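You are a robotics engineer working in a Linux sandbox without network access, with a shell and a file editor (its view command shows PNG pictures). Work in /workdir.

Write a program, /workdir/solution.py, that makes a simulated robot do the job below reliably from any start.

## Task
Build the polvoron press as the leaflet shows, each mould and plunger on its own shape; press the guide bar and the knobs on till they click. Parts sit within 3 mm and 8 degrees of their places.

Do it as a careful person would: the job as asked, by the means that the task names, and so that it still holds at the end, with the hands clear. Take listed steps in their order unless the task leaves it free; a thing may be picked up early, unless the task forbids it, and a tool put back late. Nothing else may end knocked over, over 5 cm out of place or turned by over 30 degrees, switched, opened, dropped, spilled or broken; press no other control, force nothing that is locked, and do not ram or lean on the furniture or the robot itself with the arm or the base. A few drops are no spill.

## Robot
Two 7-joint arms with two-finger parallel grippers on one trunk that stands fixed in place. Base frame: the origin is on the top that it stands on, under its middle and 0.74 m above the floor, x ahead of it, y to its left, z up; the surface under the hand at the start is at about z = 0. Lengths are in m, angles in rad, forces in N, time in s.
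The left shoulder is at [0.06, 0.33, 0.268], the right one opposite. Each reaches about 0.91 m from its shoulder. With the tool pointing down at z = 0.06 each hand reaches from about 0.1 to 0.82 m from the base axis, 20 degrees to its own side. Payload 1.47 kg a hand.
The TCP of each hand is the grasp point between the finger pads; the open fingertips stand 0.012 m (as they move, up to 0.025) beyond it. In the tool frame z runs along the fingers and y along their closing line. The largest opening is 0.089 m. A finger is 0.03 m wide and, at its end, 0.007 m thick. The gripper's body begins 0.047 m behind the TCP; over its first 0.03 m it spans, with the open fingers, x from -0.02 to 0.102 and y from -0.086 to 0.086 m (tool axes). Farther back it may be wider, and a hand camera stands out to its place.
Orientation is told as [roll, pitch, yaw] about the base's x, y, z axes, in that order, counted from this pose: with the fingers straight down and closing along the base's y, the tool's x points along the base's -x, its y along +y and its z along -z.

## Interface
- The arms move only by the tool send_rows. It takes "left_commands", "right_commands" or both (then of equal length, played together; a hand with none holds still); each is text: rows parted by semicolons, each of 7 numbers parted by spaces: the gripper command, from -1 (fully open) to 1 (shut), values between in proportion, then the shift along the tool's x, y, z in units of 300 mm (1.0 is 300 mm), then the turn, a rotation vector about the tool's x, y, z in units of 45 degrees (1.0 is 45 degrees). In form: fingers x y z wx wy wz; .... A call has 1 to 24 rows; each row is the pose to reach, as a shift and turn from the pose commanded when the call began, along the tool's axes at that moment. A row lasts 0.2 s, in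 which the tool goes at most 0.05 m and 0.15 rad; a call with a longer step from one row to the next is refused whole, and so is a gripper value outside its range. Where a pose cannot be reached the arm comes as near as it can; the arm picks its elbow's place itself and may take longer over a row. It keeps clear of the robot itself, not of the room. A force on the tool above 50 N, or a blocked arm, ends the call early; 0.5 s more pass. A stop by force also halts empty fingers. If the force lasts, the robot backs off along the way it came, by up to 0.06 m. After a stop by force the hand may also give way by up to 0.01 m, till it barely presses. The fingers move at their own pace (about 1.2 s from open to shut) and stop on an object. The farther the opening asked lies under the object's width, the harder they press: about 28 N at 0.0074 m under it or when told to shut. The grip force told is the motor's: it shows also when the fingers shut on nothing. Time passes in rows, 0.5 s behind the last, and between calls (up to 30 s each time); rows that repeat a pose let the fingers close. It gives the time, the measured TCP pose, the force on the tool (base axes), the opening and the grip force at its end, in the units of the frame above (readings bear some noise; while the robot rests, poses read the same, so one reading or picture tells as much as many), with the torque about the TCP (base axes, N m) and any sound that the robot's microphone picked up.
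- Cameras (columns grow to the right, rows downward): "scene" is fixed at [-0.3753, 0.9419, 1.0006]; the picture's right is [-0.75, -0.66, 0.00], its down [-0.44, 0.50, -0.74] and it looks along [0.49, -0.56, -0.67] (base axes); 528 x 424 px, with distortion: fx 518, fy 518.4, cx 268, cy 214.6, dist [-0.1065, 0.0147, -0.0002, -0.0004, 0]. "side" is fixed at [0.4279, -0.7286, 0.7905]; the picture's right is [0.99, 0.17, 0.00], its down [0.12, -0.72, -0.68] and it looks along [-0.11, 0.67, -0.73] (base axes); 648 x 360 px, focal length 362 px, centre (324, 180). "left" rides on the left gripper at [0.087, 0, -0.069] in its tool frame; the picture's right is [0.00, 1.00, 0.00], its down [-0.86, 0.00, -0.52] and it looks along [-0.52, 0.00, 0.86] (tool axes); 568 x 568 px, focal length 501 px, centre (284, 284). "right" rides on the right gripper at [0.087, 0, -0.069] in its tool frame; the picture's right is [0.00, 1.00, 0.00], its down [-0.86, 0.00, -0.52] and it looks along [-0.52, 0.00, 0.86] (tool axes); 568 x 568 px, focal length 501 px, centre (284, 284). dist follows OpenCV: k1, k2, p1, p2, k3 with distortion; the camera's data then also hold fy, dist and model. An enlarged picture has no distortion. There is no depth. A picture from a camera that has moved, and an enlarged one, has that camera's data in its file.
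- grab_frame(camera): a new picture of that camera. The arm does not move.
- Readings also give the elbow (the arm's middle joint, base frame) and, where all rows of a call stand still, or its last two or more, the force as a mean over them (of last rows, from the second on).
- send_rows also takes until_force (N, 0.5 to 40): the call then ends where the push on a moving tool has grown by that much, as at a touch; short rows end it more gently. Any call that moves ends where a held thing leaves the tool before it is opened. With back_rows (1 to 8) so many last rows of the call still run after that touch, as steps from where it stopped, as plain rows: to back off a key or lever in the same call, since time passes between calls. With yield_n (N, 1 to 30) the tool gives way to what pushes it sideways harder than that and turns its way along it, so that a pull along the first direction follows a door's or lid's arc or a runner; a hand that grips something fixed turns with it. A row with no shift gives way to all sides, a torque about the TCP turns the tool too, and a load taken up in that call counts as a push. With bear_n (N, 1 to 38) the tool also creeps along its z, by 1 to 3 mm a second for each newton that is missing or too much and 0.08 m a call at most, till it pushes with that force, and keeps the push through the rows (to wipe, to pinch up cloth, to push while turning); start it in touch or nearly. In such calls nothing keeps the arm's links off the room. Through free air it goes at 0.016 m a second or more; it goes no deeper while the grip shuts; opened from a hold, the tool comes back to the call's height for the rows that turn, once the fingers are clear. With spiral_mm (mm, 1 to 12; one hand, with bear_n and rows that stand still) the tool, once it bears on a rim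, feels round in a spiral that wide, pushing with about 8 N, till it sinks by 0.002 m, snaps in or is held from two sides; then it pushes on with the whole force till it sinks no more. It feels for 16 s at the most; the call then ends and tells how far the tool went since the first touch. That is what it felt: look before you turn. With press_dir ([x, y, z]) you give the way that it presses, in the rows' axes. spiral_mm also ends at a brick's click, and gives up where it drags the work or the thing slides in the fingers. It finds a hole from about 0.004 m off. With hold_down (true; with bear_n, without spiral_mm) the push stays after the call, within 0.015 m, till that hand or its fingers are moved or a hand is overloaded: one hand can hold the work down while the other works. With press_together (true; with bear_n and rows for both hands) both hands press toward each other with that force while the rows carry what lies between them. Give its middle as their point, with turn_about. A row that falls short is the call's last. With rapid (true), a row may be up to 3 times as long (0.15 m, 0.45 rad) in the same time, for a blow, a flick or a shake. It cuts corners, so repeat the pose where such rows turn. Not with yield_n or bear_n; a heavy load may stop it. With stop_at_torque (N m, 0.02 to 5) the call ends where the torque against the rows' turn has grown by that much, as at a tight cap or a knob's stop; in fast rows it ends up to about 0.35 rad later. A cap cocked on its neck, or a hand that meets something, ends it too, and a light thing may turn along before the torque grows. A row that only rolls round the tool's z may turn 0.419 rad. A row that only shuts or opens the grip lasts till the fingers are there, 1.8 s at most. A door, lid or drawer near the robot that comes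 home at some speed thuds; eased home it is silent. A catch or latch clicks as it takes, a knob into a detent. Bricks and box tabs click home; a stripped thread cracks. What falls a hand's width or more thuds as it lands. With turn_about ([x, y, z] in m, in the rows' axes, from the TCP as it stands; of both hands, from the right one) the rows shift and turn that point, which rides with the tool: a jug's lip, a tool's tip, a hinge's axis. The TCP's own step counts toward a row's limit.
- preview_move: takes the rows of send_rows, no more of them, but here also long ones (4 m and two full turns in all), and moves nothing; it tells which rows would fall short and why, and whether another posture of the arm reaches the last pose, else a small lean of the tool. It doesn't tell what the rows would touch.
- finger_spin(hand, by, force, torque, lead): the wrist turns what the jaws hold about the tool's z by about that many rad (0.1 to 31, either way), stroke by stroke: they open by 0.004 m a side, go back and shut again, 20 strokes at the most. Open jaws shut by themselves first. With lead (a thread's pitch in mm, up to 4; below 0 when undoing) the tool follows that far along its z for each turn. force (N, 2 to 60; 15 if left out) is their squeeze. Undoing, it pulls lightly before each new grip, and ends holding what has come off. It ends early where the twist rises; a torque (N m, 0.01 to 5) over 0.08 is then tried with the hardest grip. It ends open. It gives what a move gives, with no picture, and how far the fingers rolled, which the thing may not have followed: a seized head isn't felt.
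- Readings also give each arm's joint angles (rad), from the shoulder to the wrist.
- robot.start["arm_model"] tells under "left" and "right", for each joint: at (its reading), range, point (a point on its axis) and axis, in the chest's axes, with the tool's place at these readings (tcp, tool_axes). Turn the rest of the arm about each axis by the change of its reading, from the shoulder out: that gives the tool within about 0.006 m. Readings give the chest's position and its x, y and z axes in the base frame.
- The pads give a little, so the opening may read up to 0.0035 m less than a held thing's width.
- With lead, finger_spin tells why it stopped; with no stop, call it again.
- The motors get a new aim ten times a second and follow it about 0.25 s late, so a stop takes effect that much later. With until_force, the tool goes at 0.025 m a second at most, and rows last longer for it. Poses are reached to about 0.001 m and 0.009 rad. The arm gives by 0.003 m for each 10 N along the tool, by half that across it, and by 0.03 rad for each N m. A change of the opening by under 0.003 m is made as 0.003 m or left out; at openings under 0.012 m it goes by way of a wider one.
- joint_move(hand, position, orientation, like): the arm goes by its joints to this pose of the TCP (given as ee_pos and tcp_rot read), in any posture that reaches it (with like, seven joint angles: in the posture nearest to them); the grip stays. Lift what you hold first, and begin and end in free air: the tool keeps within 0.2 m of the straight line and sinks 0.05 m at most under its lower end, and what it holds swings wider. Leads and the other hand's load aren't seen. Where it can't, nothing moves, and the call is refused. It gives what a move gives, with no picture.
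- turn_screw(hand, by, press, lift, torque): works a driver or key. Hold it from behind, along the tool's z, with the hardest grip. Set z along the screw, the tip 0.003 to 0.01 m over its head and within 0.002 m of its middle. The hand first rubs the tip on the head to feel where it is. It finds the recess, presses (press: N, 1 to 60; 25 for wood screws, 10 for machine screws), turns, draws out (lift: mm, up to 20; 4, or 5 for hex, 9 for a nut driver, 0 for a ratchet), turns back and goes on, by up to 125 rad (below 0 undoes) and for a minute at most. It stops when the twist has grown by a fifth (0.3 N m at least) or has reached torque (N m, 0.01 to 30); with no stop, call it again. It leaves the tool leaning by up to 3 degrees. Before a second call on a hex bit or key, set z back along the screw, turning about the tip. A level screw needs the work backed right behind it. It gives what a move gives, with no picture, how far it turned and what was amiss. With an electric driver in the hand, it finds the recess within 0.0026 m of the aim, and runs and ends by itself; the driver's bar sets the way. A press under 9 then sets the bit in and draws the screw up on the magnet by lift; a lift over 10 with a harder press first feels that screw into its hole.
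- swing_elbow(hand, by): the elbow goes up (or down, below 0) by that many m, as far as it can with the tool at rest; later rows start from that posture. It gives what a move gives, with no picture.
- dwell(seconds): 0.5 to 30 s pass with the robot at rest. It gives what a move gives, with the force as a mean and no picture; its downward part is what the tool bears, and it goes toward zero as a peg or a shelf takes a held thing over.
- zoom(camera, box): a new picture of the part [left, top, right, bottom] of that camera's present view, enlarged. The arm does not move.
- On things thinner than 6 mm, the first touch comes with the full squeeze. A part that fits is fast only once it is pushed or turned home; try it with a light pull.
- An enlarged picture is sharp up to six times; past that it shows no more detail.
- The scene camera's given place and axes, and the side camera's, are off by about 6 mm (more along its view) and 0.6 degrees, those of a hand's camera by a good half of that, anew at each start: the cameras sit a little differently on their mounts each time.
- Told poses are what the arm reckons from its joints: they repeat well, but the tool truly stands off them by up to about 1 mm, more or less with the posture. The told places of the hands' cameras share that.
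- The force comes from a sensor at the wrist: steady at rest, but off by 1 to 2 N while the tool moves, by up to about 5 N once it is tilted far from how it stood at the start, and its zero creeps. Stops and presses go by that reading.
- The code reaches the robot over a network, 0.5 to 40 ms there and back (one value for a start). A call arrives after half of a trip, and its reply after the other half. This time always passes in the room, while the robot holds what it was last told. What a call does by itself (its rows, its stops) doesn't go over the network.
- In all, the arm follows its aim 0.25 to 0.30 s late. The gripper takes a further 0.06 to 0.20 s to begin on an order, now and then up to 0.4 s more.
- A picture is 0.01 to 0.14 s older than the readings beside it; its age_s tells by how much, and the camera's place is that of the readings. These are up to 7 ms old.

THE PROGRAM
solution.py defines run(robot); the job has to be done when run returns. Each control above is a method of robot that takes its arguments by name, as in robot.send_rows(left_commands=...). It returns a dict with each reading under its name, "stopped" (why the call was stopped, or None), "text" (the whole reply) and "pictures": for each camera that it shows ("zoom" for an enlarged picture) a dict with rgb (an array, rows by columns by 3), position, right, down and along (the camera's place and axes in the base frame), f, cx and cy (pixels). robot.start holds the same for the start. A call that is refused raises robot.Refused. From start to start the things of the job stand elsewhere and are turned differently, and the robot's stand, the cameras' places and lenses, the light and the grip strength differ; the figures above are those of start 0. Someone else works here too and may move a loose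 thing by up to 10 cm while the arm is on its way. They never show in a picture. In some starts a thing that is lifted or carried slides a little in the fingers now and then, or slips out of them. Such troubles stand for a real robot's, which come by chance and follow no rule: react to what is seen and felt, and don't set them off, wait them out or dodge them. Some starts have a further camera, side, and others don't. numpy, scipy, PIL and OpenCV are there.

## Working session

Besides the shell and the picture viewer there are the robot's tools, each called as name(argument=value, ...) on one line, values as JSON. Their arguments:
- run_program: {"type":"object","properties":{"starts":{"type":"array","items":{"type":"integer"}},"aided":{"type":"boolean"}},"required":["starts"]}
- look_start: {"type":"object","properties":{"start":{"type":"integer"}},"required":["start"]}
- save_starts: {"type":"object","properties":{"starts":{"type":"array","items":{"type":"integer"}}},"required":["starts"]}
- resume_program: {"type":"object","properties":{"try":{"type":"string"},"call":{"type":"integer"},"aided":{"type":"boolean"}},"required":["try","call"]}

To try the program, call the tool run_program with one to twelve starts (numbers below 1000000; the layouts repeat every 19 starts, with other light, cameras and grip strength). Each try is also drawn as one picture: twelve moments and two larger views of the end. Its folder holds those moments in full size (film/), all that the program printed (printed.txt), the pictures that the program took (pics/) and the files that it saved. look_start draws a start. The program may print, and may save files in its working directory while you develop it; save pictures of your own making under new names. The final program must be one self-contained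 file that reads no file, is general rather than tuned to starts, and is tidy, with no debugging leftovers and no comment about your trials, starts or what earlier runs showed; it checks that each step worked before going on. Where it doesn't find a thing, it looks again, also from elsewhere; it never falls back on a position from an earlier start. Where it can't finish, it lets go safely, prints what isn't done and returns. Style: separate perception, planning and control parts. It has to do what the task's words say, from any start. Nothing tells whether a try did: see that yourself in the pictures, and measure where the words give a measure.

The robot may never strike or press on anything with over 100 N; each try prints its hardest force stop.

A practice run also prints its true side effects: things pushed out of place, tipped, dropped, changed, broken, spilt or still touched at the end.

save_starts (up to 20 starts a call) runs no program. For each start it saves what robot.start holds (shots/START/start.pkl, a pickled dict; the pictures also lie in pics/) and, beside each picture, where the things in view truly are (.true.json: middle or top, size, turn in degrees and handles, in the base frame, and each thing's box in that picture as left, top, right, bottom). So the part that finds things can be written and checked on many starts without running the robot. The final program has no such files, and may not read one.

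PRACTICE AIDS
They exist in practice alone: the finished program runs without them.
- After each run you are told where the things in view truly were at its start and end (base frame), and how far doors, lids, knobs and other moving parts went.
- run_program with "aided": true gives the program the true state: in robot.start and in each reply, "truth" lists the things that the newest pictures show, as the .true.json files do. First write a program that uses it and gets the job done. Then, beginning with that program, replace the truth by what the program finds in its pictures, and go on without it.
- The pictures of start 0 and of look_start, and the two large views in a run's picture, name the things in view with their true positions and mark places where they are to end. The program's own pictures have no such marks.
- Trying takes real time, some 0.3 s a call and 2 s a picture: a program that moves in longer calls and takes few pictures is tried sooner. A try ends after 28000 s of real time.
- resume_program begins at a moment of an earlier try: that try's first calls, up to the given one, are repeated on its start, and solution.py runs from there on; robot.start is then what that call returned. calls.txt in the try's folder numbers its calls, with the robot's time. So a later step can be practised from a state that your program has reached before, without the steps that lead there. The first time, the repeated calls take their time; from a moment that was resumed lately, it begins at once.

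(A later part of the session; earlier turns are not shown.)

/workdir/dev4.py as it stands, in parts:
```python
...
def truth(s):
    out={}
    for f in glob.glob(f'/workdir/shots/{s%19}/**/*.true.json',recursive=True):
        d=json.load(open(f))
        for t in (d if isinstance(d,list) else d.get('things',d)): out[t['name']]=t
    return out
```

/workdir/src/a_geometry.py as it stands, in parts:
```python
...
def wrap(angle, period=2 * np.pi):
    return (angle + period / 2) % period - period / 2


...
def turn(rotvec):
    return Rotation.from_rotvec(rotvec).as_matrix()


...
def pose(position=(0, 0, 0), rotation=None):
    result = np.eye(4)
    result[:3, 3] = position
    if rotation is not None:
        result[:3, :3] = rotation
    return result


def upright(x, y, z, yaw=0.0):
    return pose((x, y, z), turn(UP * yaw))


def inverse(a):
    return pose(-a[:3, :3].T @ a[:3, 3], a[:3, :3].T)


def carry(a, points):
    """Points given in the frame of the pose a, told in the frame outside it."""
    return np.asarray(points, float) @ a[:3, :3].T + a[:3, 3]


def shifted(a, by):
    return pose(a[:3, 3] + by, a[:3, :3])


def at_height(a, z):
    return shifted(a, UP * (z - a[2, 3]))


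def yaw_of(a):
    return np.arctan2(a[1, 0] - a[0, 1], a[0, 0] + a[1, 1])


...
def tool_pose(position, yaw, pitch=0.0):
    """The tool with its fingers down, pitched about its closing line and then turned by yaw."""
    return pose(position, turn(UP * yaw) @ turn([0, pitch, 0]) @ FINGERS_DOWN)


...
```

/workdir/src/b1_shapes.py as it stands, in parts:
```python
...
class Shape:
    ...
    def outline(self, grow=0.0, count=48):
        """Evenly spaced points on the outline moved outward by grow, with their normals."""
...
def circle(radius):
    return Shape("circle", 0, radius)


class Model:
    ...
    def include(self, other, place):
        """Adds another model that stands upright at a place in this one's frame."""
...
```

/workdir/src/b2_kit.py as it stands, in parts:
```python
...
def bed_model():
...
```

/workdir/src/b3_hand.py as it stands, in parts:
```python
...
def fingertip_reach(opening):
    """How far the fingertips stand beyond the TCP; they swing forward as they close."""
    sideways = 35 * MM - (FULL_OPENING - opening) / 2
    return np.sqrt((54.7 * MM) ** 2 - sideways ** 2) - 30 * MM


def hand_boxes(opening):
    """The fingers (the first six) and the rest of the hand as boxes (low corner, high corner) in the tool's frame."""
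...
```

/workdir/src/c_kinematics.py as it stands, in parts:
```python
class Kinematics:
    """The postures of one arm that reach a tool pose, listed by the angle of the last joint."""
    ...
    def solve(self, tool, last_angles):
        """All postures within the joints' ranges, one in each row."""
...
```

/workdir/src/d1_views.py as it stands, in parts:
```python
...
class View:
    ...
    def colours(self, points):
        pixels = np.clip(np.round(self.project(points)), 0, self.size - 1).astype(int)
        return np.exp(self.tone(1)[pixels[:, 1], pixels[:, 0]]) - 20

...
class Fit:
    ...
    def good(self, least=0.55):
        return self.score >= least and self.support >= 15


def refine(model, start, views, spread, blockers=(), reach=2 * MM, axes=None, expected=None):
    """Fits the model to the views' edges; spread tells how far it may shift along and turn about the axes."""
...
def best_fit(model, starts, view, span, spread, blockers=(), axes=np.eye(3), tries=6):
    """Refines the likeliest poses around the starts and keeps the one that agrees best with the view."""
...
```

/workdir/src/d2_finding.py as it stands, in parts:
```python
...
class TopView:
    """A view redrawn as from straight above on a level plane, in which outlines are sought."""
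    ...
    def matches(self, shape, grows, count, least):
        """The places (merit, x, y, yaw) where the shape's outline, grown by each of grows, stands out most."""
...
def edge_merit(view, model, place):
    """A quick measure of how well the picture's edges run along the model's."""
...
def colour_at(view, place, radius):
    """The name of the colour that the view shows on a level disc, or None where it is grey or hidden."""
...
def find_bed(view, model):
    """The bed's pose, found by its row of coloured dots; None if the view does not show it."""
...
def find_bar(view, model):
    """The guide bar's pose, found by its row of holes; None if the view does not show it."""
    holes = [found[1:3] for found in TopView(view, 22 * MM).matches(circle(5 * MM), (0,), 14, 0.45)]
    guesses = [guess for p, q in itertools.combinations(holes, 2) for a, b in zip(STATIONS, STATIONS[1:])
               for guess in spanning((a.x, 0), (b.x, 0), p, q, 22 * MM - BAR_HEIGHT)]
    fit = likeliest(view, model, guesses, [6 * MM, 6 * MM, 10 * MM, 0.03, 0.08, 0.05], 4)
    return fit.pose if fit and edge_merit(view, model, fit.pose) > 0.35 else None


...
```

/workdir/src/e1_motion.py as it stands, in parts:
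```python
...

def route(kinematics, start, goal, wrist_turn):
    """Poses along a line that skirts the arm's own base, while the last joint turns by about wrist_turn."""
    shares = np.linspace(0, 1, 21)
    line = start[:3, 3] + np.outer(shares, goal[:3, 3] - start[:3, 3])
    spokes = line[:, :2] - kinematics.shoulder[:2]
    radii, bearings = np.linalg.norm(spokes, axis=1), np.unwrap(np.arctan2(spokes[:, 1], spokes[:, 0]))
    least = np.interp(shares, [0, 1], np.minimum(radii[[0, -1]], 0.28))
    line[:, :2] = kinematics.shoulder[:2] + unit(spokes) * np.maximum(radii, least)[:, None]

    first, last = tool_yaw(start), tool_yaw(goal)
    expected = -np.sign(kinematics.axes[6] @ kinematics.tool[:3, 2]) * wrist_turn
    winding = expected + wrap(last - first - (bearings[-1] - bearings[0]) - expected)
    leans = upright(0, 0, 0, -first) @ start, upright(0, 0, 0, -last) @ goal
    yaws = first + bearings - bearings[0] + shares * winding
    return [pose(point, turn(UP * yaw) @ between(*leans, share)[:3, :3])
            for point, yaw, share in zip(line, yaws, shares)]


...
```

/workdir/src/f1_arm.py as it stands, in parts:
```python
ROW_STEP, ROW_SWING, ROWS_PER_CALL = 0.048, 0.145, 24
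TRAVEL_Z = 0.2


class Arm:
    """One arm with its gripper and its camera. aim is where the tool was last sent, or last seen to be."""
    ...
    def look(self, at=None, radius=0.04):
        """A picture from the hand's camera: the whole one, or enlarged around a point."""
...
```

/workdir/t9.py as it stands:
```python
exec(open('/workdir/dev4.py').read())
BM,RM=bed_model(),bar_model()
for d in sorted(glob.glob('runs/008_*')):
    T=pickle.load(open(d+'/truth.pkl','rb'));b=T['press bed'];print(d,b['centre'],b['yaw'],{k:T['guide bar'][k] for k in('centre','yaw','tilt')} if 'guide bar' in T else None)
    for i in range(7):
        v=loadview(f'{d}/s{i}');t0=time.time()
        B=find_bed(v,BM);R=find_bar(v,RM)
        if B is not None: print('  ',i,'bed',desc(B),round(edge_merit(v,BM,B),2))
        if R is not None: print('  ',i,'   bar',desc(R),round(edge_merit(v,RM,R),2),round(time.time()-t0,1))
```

```bash
cd /workdir; python3 - <<'E'
p='/workdir/src/d2_finding.py';s=open(p).read()
s=s.replace('''    holes = [found[1:3] for found in TopView(view, 22 * MM).matches(circle(5 * MM), (0,), 14, 0.45)]
''','''    ring = np.c_[circle(9 * MM).outline(0, 12)[0], np.zeros(12)]
    holes = []
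    for _, x, y, _ in TopView(view, 22 * MM).matches(circle(5 * MM), (0,), 24, 0.45):
        middle = np.array([x, y, 22 * MM])
        inside, around = (np.median(view.colours(middle + share * ring), 0) for share in (0.25, 1))
        if inside.max() < 0.8 * around.max():
            holes.append((x, y))
''').replace("edge_merit(view, model, fit.pose) > 0.35 else None","edge_merit(view, model, fit.pose) > 0.38 else None")
open(p,'w').write(s)
E
python3 t9.py | grep -v ' bed '
cat > src/d3_scene.py <<'E'
STANDING = np.array([4 * MM, 4 * MM, 3 * MM, 1e-3, 1e-3, 0.15])
LEANING = np.array([4 * MM, 4 * MM, 6 * MM, 0.04, 0.08, 0.05])
IN_HAND = np.array([3 * MM, 1.5 * MM, 4 * MM, 0.015, 0.08, 0.08])
BED_AT_REST = np.array([2 * MM, 2 * MM, 0.7 * MM, 1e-3, 1e-3, 0.004])


class Scene:
    """What is known of the bed and the parts. look(at, radius) is a camera's way to take a picture."""

    def __init__(self):
        self.parts, self.bed, self._assemblies = kit(), None, {}

    def loose(self):
        return [part for part in self.parts if not part.fitted]

    def missing(self):
        return [part for part in self.loose() if part.pose is None]

    def seat_of(self, part):
        return self.bed @ part.seat

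    def assembly(self, without=None):
        """The bed with all that is fitted to it, as one model."""
        fitted = tuple(part for part in self.parts if part.fitted and part is not without)
        if fitted not in self._assemblies:
            self._assemblies[fitted] = functools.reduce(lambda m, p: m.include(p.model, p.seat), fitted, bed_model())
        return self._assemblies[fitted]

    def things(self, without=None):
        """(model, pose) of everything known on the table."""
        things = [(p.model, p.pose) for p in self.loose() if p.pose is not None and p is not without]
        return things + ([(self.assembly(without), self.bed)] if self.bed is not None else [])

    def near(self, place, radius, without=None):
        """The things that come within radius of a place."""
        return [(model, at) for model, at in self.things(without)
                if np.linalg.norm(carry(at, model.skin)[:, :2] - place[:2, 3], axis=1).min() < radius]

    def on_bed(self, x, y):
        return self.bed is not None and (np.abs(carry(inverse(self.bed), [x, y, 0])[:2]) < (0.165, 0.058)).all()

    def taken(self, x, y):
        return self.on_bed(x, y) or any(
            np.hypot(*(p.pose[:2, 3] - (x, y))) < 22 * MM for p in self.loose() if p.pose is not None and p.kind is not BAR)

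    def survey(self, look):
        """Seeks the bed and the missing parts in one whole picture, and checks each find in an enlarged one."""
        view = look()
        if self.bed is None:
            self.bed = find_bed(view, self.assembly())
        for kind in (MOULD, KNOB, PLUNGER, BAR):
            wanted = [part for part in self.missing() if part.kind is kind]
            if wanted and kind is BAR:
                wanted[0].pose = find_bar(view, wanted[0].model)
            elif wanted:
                self._seek_standing(view, look, wanted)

    def _seek_standing(self, view, look, wanted):
        kind = wanted[0].kind
        top = TopView(view, kind.outline_z + 3 * MM)
        spots = [spot for shape in {part.shape for part in wanted}
                 for spot in top.matches(shape, kind.outline_grows, 10, 0.62 if kind is MOULD else 0.42)]
        failed = []
        for _, x, y, _ in sorted(spots, reverse=True):
            left = [part for part in wanted if part.pose is None]
            if kind is KNOB:
                left = [p for p in left if p.colour == colour_at(view, upright(x, y, 20 * MM), KNOB_RADIUS)]
            if left and len(failed) < 6 and not self.taken(x, y) and all(np.hypot(x - a, y - b) > 0.012 for a, b in failed):
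                close = look(np.array([x, y, kind.height / 2]), 0.03 + kind.height / 3)
                rivals = left if kind is KNOB else [part for part in self.parts if part.kind is kind]
                fits = {part: self.fit_standing(part, close, upright(x, y, 3 * MM), 6 * MM, True) for part in rivals}
                part = max(fits, key=lambda p: fits[p].score)
                if part in left and fits[part].good(0.62):
                    part.pose = fits[part].pose
                else:
                    failed.append((x, y))

    def fit_standing(self, part, view, guess, span, any_yaw=False):
        yaws = np.arange(0, part.period, 0.14) if any_yaw else np.array([0, -0.12, 0.12])
        starts = [guess @ upright(0, 0, 0, yaw) for yaw in (yaws if part.period else [0])]
        spread = STANDING if part.period else STANDING * [1, 1, 1, 1, 1, 1e-3]
        return best_fit(part.model, starts, view, span, spread, self.near(guess, 0.06, part), tries=4)

    def confirm(self, part, look):
        """Measures a loose part anew where it was last seen; it counts as missing if it is not there."""
        if part.kind is BAR:
            fit = self._fit_bar(part, look)
        else:
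            view = look(part.pose[:3, 3] + UP * part.kind.height / 3, 0.035 + part.kind.height / 4)
            fit = self.fit_standing(part, view, at_height(part.pose, 2 * MM), 10 * MM)
            if part.colour and colour_at(view, shifted(fit.pose, UP * KNOB_HEIGHT), KNOB_RADIUS) != part.colour:
                fit.score = 0.0
        part.pose = fit.pose if fit.good() else None
        return fit.good()

    def _fit_bar(self, part, look):
        views = [look(carry(part.pose, [x, 0, BAR_HEIGHT]), 0.06) for x in (0, -0.11, 0.11)]
        blockers = self.near(part.pose, 0.2, part)
        start = best_fit(part.model, [part.pose], views[0], 10 * MM, LEANING, blockers, part.pose[:3, :3]).pose
        return refine(part.model, start, views, LEANING, blockers, 3 * MM, start[:3, :3])

    def fit_held(self, part, view, hold):
        """The part's pose in the base frame, sought around where the fingers held it last."""
        axes, grip = view.tool[:3, :3], view.tool @ pose((0, 0, fingertip_reach(view.opening) - 8 * MM))
        fit = refine(part.model, view.tool @ hold, [view], IN_HAND, axes=axes)
        if fit.score < 0.88:
            starts = [grip @ pose(rotation=turn([0, pitch, 0])) @ inverse(grip) @ view.tool @ hold
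                      for pitch in (0, -0.1, 0.1, -0.2, 0.2)]
            wider = best_fit(part.model, starts, view, 14 * MM, IN_HAND[[0, 2, 1, 3, 5, 4]], axes=axes[:, [0, 2, 1]], tries=10)
            fit = max(fit, wider, key=lambda f: f.score)
        return fit

    def track_bed(self, views, blockers=(), without=None):
        """Measures the bed anew; tells whether it is still about where it was."""
        model, axes = self.assembly(without), self.bed[:3, :3]
        fit = refine(model, at_height(self.bed, 0), views, BED_AT_REST, blockers, axes=axes)
        if not fit.good(0.6):
            starts = [at_height(self.bed, 0) @ upright(0, 0, 0, yaw) for yaw in (0, -0.04, 0.04)]
            start = best_fit(model, starts, views[0], 15 * MM, BED_AT_REST * [2, 2, 1, 1, 1, 10], blockers, axes).pose
            fit = max(fit, refine(model, start, views, BED_AT_REST * [1, 1, 1, 1, 1, 5], blockers, axes=axes), key=lambda f: f.score)
        if fit.good(0.45):
            self.bed = upright(*fit.pose[:3, 3], yaw_of(fit.pose))
        return fit

    def seating(self, part, view):
        """The part as the view shows it near its seat, with its pose told from the seat's nearest turn."""
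        seat, spread = self.seat_of(part), [2 * MM, 2 * MM, 3 * MM, 0.03, 0.03, 0.05 if part.period else 1e-4]
        blockers = [(self.assembly(part), self.bed)] if part.kind is PLUNGER else []
        starts = [shifted(seat, UP * rise) for rise in (0, 3 * MM, 6 * MM)]
        fit = refine(part.model, seat, [view], spread, blockers, axes=seat[:3, :3])
        if fit.score < 0.8:
            fit = max(fit, best_fit(part.model, starts, view, 5 * MM, spread, blockers, seat[:3, :3]), key=lambda f: f.score)
        return Fit(inverse(seat) @ fit.pose, fit.score, fit.support)
E
python3 - <<'E'
p='/workdir/src/e1_motion.py';s=open(p).read()
i=s.index('def route')
s='''def hand_gap(tool, opening, points):
    """The least distance between the hand and the points."""
    local = carry(inverse(tool), points)
    local = local[(np.abs(local - (0.025, 0, -0.11)) < (0.2, 0.2, 0.25)).all(1)][:, None]
    boxes = hand_boxes(opening)
    outside = np.maximum(np.maximum(boxes[:, 0] - local, local - boxes[:, 1]), 0)
    return np.sqrt((outside ** 2).sum(2).min(initial=0.01))


def best_posture(kinematics, tool):
    """The easiest posture for a tool pose and its strain; (None, inf) where there is no natural one."""
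    room = hand_gap(tool, FULL_OPENING, kinematics.shoulder - np.outer([0, 0.07, 0.14, 0.21], UP))
    q = kinematics.solve(tool, np.linspace(-2.9, 2.9, 88))
    if len(q) and room > 0.08:
        margins = np.minimum(q - kinematics.limits[:, 0], kinematics.limits[:, 1] - q)
        strain = (np.maximum(0.4 - margins, 0) ** 2).sum(1) * 25 + q[:, 2] ** 2 + q[:, 4] ** 2 + 0.1 * q[:, 0] ** 2
        strain += 10 * np.maximum(0.8 - q[:, 3], 0) ** 2 + 100 * (0.1 - room)
        if strain.min() < 5:
            return q[strain.argmin()], strain.min()
    return None, np.inf


'''+s[i:]
open(p,'w').write(s)
E
cat > src/e2_transfer.py <<'E'
CARRY_Z = POST_Z + 20 * MM
PICK_ROOM, RELEASE_ROOM = 14 * MM, 8 * MM


@dataclass(frozen=True, eq=False)
class Grip:
    """A way to hold a part: the tool's pose in the part's frame, and the width between the pads."""
    tool: np.ndarray
    width: float
    cost: float


@dataclass(frozen=True, eq=False)
class Transfer:
    """One arm takes a part with a grip and sets it down at goal, which is told in the bed's frame."""
    side: str
    grip: Grip
    goal: np.ndarray
    cost: float


def closing_lines(part):
    """(tool yaw, middle, width, cost) of each direction in which the pads hold the upright part firmly."""
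    yaws = np.arange(24) * np.pi / 12
    if part.kind is BAR:
        return [(yaw, np.zeros(2), 2 * BAR_HALF_WIDTH, 0.0) for yaw in (0, np.pi)]
    if part.kind is not MOULD:
        return [(yaw, np.zeros(2), 13 * MM if part.kind is PLUNGER else 2 * KNOB_RADIUS, 0.0) for yaw in yaws]
    shape, lines = part.shape, []
    for yaw in yaws:
        across = np.array([-np.sin(yaw), np.cos(yaw)])
        reach = shape.outline(MOULD_WALL, 360)[0] @ across
        flats = np.pi / 2 if shape.long_radius else np.pi / 3 if shape.sides == 3 else shape.period
        if not flats or abs(wrap(yaw + np.pi / 2 - shape.first_side, flats)) < 1e-6:
            width = reach.max() - reach.min()
            lines.append((yaw, across * (reach.max() + reach.min()) / 2, width, 2.0 * (width > 45 * MM)))
    return lines


def grips(part, pitches):
    for (yaw, middle, width, cost), pitch in itertools.product(closing_lines(part), pitches):
        aside = -9 * MM * np.clip(pitch / 0.3, -1, 1)
        height = part.kind.fingertip_z + (PAD_HALF_WIDTH - abs(aside)) * abs(np.sin(pitch))
        tool = tool_pose((*middle, height), yaw, pitch) @ pose((-aside, 0, -fingertip_reach(width)))
        yield Grip(tool, width, cost + 5 * abs(pitch))


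class Clearance:
    """How much room the hand has among the things on the table, and before whatever stands behind them."""

    def __init__(self, scene, without):
        self.points = np.vstack([carry(place, model.skin) for model, place in scene.things(without)])
        self.far_side = max(self.points[:, 0].max(), without.pose[0, 3], 0.48) + 0.03

    def cost(self, tool, opening):
        boxes = hand_boxes(opening)[6:]
        corners = carry(tool, np.concatenate([np.c_[boxes[:, a, 0], boxes[:, b, 1], boxes[:, c, 2]]
                                              for a, b, c in itertools.product((0, 1), repeat=3)]))
        room = min(hand_gap(tool, opening, self.points), corners[:, 2].min() - 15 * MM)
        overhang = (corners[:, 0] - self.far_side - 0.6 * corners[:, 2]).max()
        if room < 1.5 * MM:
            return np.inf
        return (max(14 * MM - room, 0) / (5 * MM)) ** 2 + (max(overhang + 0.02, 0) / 0.02) ** 2


def carrying(tool, hold):
    """The tool raised so that the thing it holds passes over everything on the table."""
    return shifted(tool, UP * max(CARRY_Z - (tool @ hold)[2, 3], 0))


def plan_transfers(scene, part, goals, arms, pitches):
    """All ways to bring the part to one of the goals, the easiest first. arms: (kinematics, cost) by side."""
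    clearance, known, transfers = Clearance(scene, part), {}, []

    def assess(side, tool, opening):
        key = side, *np.round(tool[:3].ravel(), 3)
        if key not in known:
            cost, posture = clearance.cost(tool, opening), None
            for height in (tool[2, 3], max(tool[2, 3] + 0.03, TRAVEL_Z)):
                if np.isfinite(cost):
                    posture, strain = best_posture(arms[side][0], at_height(tool, height))
                    cost += strain / 2
            known[key] = cost, posture
        return known[key]

    for side, grip in itertools.product(arms, list(grips(part, pitches))):
        pick_cost, pick_posture = assess(side, part.pose @ grip.tool, grip.width + PICK_ROOM)
        for goal in goals if np.isfinite(pick_cost) else ():
            place_cost, place_posture = assess(side, scene.bed @ goal @ grip.tool, grip.width + RELEASE_ROOM)
            if np.isfinite(place_cost):
                twisting = 0.25 * abs(place_posture[6] - pick_posture[6])
                transfers.append(Transfer(side, grip, goal, arms[side][1] + grip.cost + pick_cost + place_cost + twisting))
    return sorted(transfers, key=lambda transfer: transfer.cost)


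def seat_turns(part):
    """The part's seat in each of the turns in which it fits."""
    return [part.seat @ upright(0, 0, 0, yaw) for yaw in np.arange(0, 2 * np.pi - 0.01, part.period or np.pi / 12)]
E
python3 - <<'E'
p='/workdir/src/f1_arm.py';s=open(p).read()
s=s.replace("TRAVEL_Z = 0.2\n","")
open(p,'w').write(s)
p='/workdir/src/e1_motion.py';s=open(p).read()
s="TRAVEL_Z = 0.2\n\n\n"+s
open(p,'w').write(s)
E
cat > t10.py <<'E'
exec(open('/workdir/dev4.py').read())
def tpose(t):
    c=np.array(t['centre']);a=np.radians(t['yaw'])
    if 'triang' in t['name']: c=c+0.004*np.array([np.sin(a),-np.cos(a),0])
    return upright(c[0],c[1],t['foot_top_z'][0],a)
if __name__=='__main__':
  for s in range(19):
    st=pickle.load(open(f'shots/{s}/start.pkl','rb'));T=truth(s)
    K={k:Kinematics(st['arm_model'][k],np.array(st['chest position'])) for k in('left','right')}
    S=Scene();S.bed=tpose(T['press bed'])
    for p in S.parts: p.pose=tpose(T[p.name]) if p.name in T else None
    out=[];t0=time.time();act='left'
    for p in S.parts:
        if p.pose is not None:
            A={k:(K[k],0 if k==act else 1.0) for k in K}
            tr=plan_transfers(S,p,seat_turns(p),A,(0,))
            if not tr or tr[0].cost>2.5: tr=plan_transfers(S,p,seat_turns(p),A,(0,-0.2,0.2,-0.35,0.35,-0.5,-0.65))
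            if tr: t=tr[0];act=t.side;out.append(f"{p.name[:3]}{t.side[0].upper()}{t.cost:.1f}"+(f"p{np.arcsin(t.grip.tool[2,0]):.2f}" if abs(t.grip.tool[2,0])>0.01 else ''))
            else: out.append(p.name+' NONE')
        p.fitted=True
    print(s,' '.join(out),round(time.time()-t0))
E
python3 t10.py
```

```text
runs/008_start21 [0.342, -0.103, 0.055] -92.0 None
   0    bar [ 342.22 -533.93   21.2 ] yaw -82.85 tilt 2.14 0.56 0.5
   6    bar [ 348.9  -529.02   21.76] yaw 97.83 tilt 0.86 0.47 0.5
runs/008_start25 [0.361, -0.009, 0.055] -88.0 None
   0    bar [ 405.79 -440.1    16.9 ] yaw 5.08 tilt 1.11 0.62 0.5
   6    bar [ 404.57 -441.96   15.  ] yaw 5.13 tilt 0.82 0.58 0.4
runs/008_start27 [0.319, -0.144, 0.055] -5.0 None
   6    bar [ 385.61 -523.84   16.04] yaw -11.34 tilt 1.04 0.59 0.5
runs/008_start29 [0.328, -0.226, 0.055] 176.0 None
   6    bar [ 399.83 -649.49   10.02] yaw -25.27 tilt 1.24 0.54 0.5
runs/008_start31 [0.329, -0.047, 0.055] 2.0 None
   0    bar [ 551.62 -488.87   11.18] yaw -165.61 tilt 3.41 0.46 0.4
   6    bar [ 451.09 -510.19   15.43] yaw -164.11 tilt 1.13 0.58 0.4
runs/008_start34 [0.285, -0.105, 0.055] 74.0 None
   6    bar [ 331.13 -538.16   15.5 ] yaw -3.07 tilt 3.46 0.61 0.4
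runs/008_start37 [0.316, -0.052, 0.055] -80.0 None
   0    bar [ 352.01 -490.83   17.88] yaw -163.10 tilt 2.85 0.51 0.4
   6    bar [ 347.25 -489.23   17.6 ] yaw 16.51 tilt 3.17 0.56 0.4
0 ovaL1.1 squR2.3 triR1.3 rouR2.3 sixR4.7 ovaL5.1 squL3.7 triL3.7 rouL4.5 sixL3.6 yelL0.4 bluL2.5p-0.35 greL1.2 redL0.4 purL0.3 13
1 ovaL1.7 squL1.2 triL1.2 rouL1.7 sixL4.6p-0.20 ovaR5.6p-0.35 squR3.6 triR3.6 rouR3.7 sixL4.8 yelL0.3 bluR1.4 greR0.3 redR0.4 purR0.4 10
2 ovaL1.1 squL1.5 triL1.2 rouL2.1 sixR5.6p-0.20 ovaL5.1 squL4.4p0.20 triR5.6p-0.20 rouR3.6 sixR3.5 yelL1.3 bluR1.4 greR0.3 redL1.4 purL0.4 9
3 ovaL2.7 squL1.2 triL2.2 rouL1.9 sixL4.9 ovaL3.7 squR4.8 triR3.5 rouR4.1 sixR3.9 yelL1.3 bluR1.5 greR0.3 redL1.3 purL0.4 10
4 ovaL1.2 squL2.0 triL1.7 rouL1.5 sixR5.8p-0.20 ovaR4.0 squR3.7 triR3.8 rouR3.6 sixR3.8 yelL1.2 bluL0.4 greL0.5 redL0.2 purL1.0 11
5 ovaL1.7 squR2.3 triR1.1 rouR1.7 sixR4.6p-0.20 ovaR4.6p-0.35 squR4.8p-0.20 triR3.5 rouR3.6 sixR3.9 yelL1.3 bluR2.5p-0.20 greL2.4 redL0.2 purL0.4 12
6 ovaL1.5 squR2.3 triR1.2 rouR1.7 sixR4.7 squR4.0 triR3.6 rouL4.9 sixL3.7 guiR1.5 yelL1.4 bluR2.4p0.20 greL2.2 redL0.2 purL0.4 9
7 ovaL1.3 squR2.4 triL2.1 rouL1.8 sixL5.0p-0.20 ovaL3.7 squL3.6 triL3.8 rouL3.5 sixL4.1 yelL0.3 bluL0.4 greL0.3 redL1.3 purL0.5 10
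8 ovaL1.4 squL1.3 triL1.1 rouL1.6 sixL4.8p-0.20 ovaL4.4p0.20 squR4.9 triR3.6 rouR4.6p-0.20 sixR3.5 yelL1.3 bluR1.5 greR0.3 redL1.3 purL0.4 8
9 ovaL2.7 squL1.5 triL1.2 rouL1.8 sixL4.5p-0.20 ovaL4.4p0.20 squR4.5 triR3.6 rouR3.7 sixR3.5 yelL1.3 bluR1.4 greR0.4 redL1.3 purL0.4 8
10 ovaL1.8 squL1.4 triL1.2 rouL1.6 sixL4.5p-0.20 ovaL5.8p-0.50 squR4.6 triR4.2p-0.20 rouR4.4p-0.20 sixR5.1p-0.20 yelR0.3 bluR0.4 greR0.8 redR0.3 purL1.3 8
11 ovaL1.3 squL1.7 triL1.4 rouL2.5p-0.20 sixL4.4p-0.20 ovaL6.1p-0.50 squR5.1 triR3.5 rouR4.8p-0.20 sixR3.8 yelR0.3 bluR0.6 greR0.3 redR1.2 purR0.3 9
12 ovaR2.3 squR1.5 triR1.2 rouR1.6 sixR5.0p0.20 ovaL5.1 squL4.4p0.20 triR4.9 rouL4.8 sixL3.9 yelL0.3 bluR1.5 greR0.3 redL1.5 purL0.3 9
13 ovaL2.2 squL1.9 triL1.7 rouL2.4 sixL4.8 ovaL4.8p0.20 squR4.6 triR3.5 rouL4.9 sixL4.2p0.20 yelL0.2 bluR1.4 greR0.3 redL1.8 purL0.4 8
14 ovaL1.3 squR2.3 triR1.4 rouR1.7 sixR4.7p-0.20 ovaL4.8 squL3.6 triR4.6 rouR3.8 sixR3.6 yelL1.3 bluL2.3p-0.35 greL1.2 redL0.2 purL0.4 10
15 ovaL1.2 squR2.5 triR1.7 rouR2.0p-0.20 sixR4.5p-0.20 ovaL4.9 squR5.0 triR3.7 rouR4.8p-0.20 sixR4.4p-0.20 yelL1.3 bluR1.5 greR0.4 redR1.0 purR0.4 10
16 ovaL1.1 squL1.2 triR2.3 rouR2.2 sixR4.5p-0.20 ovaR4.9p-0.35 squR3.7 triR3.7 rouL4.7 sixL4.4p0.20 yelL0.3 bluR1.4 greR0.4 redL1.3 purL0.9 9
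17 ovaL1.3 squR2.3 triR1.4 rouR1.8 sixR4.5p-0.20 ovaL5.4p0.20 squL4.3 triL3.8 rouR5.2 sixR3.6 yelL1.2 bluR1.4 greR0.3 redL1.3 purL0.4 10
18 ovaR2.5 squR1.4 triR1.8 rouR2.0 sixR4.6p-0.20 ovaR5.3p-0.50 squR3.6 triL4.8 rouL4.5p0.20 sixL3.7 yelL0.9 bluR1.4 greR0.5 redL1.3 purL1.2 10
```

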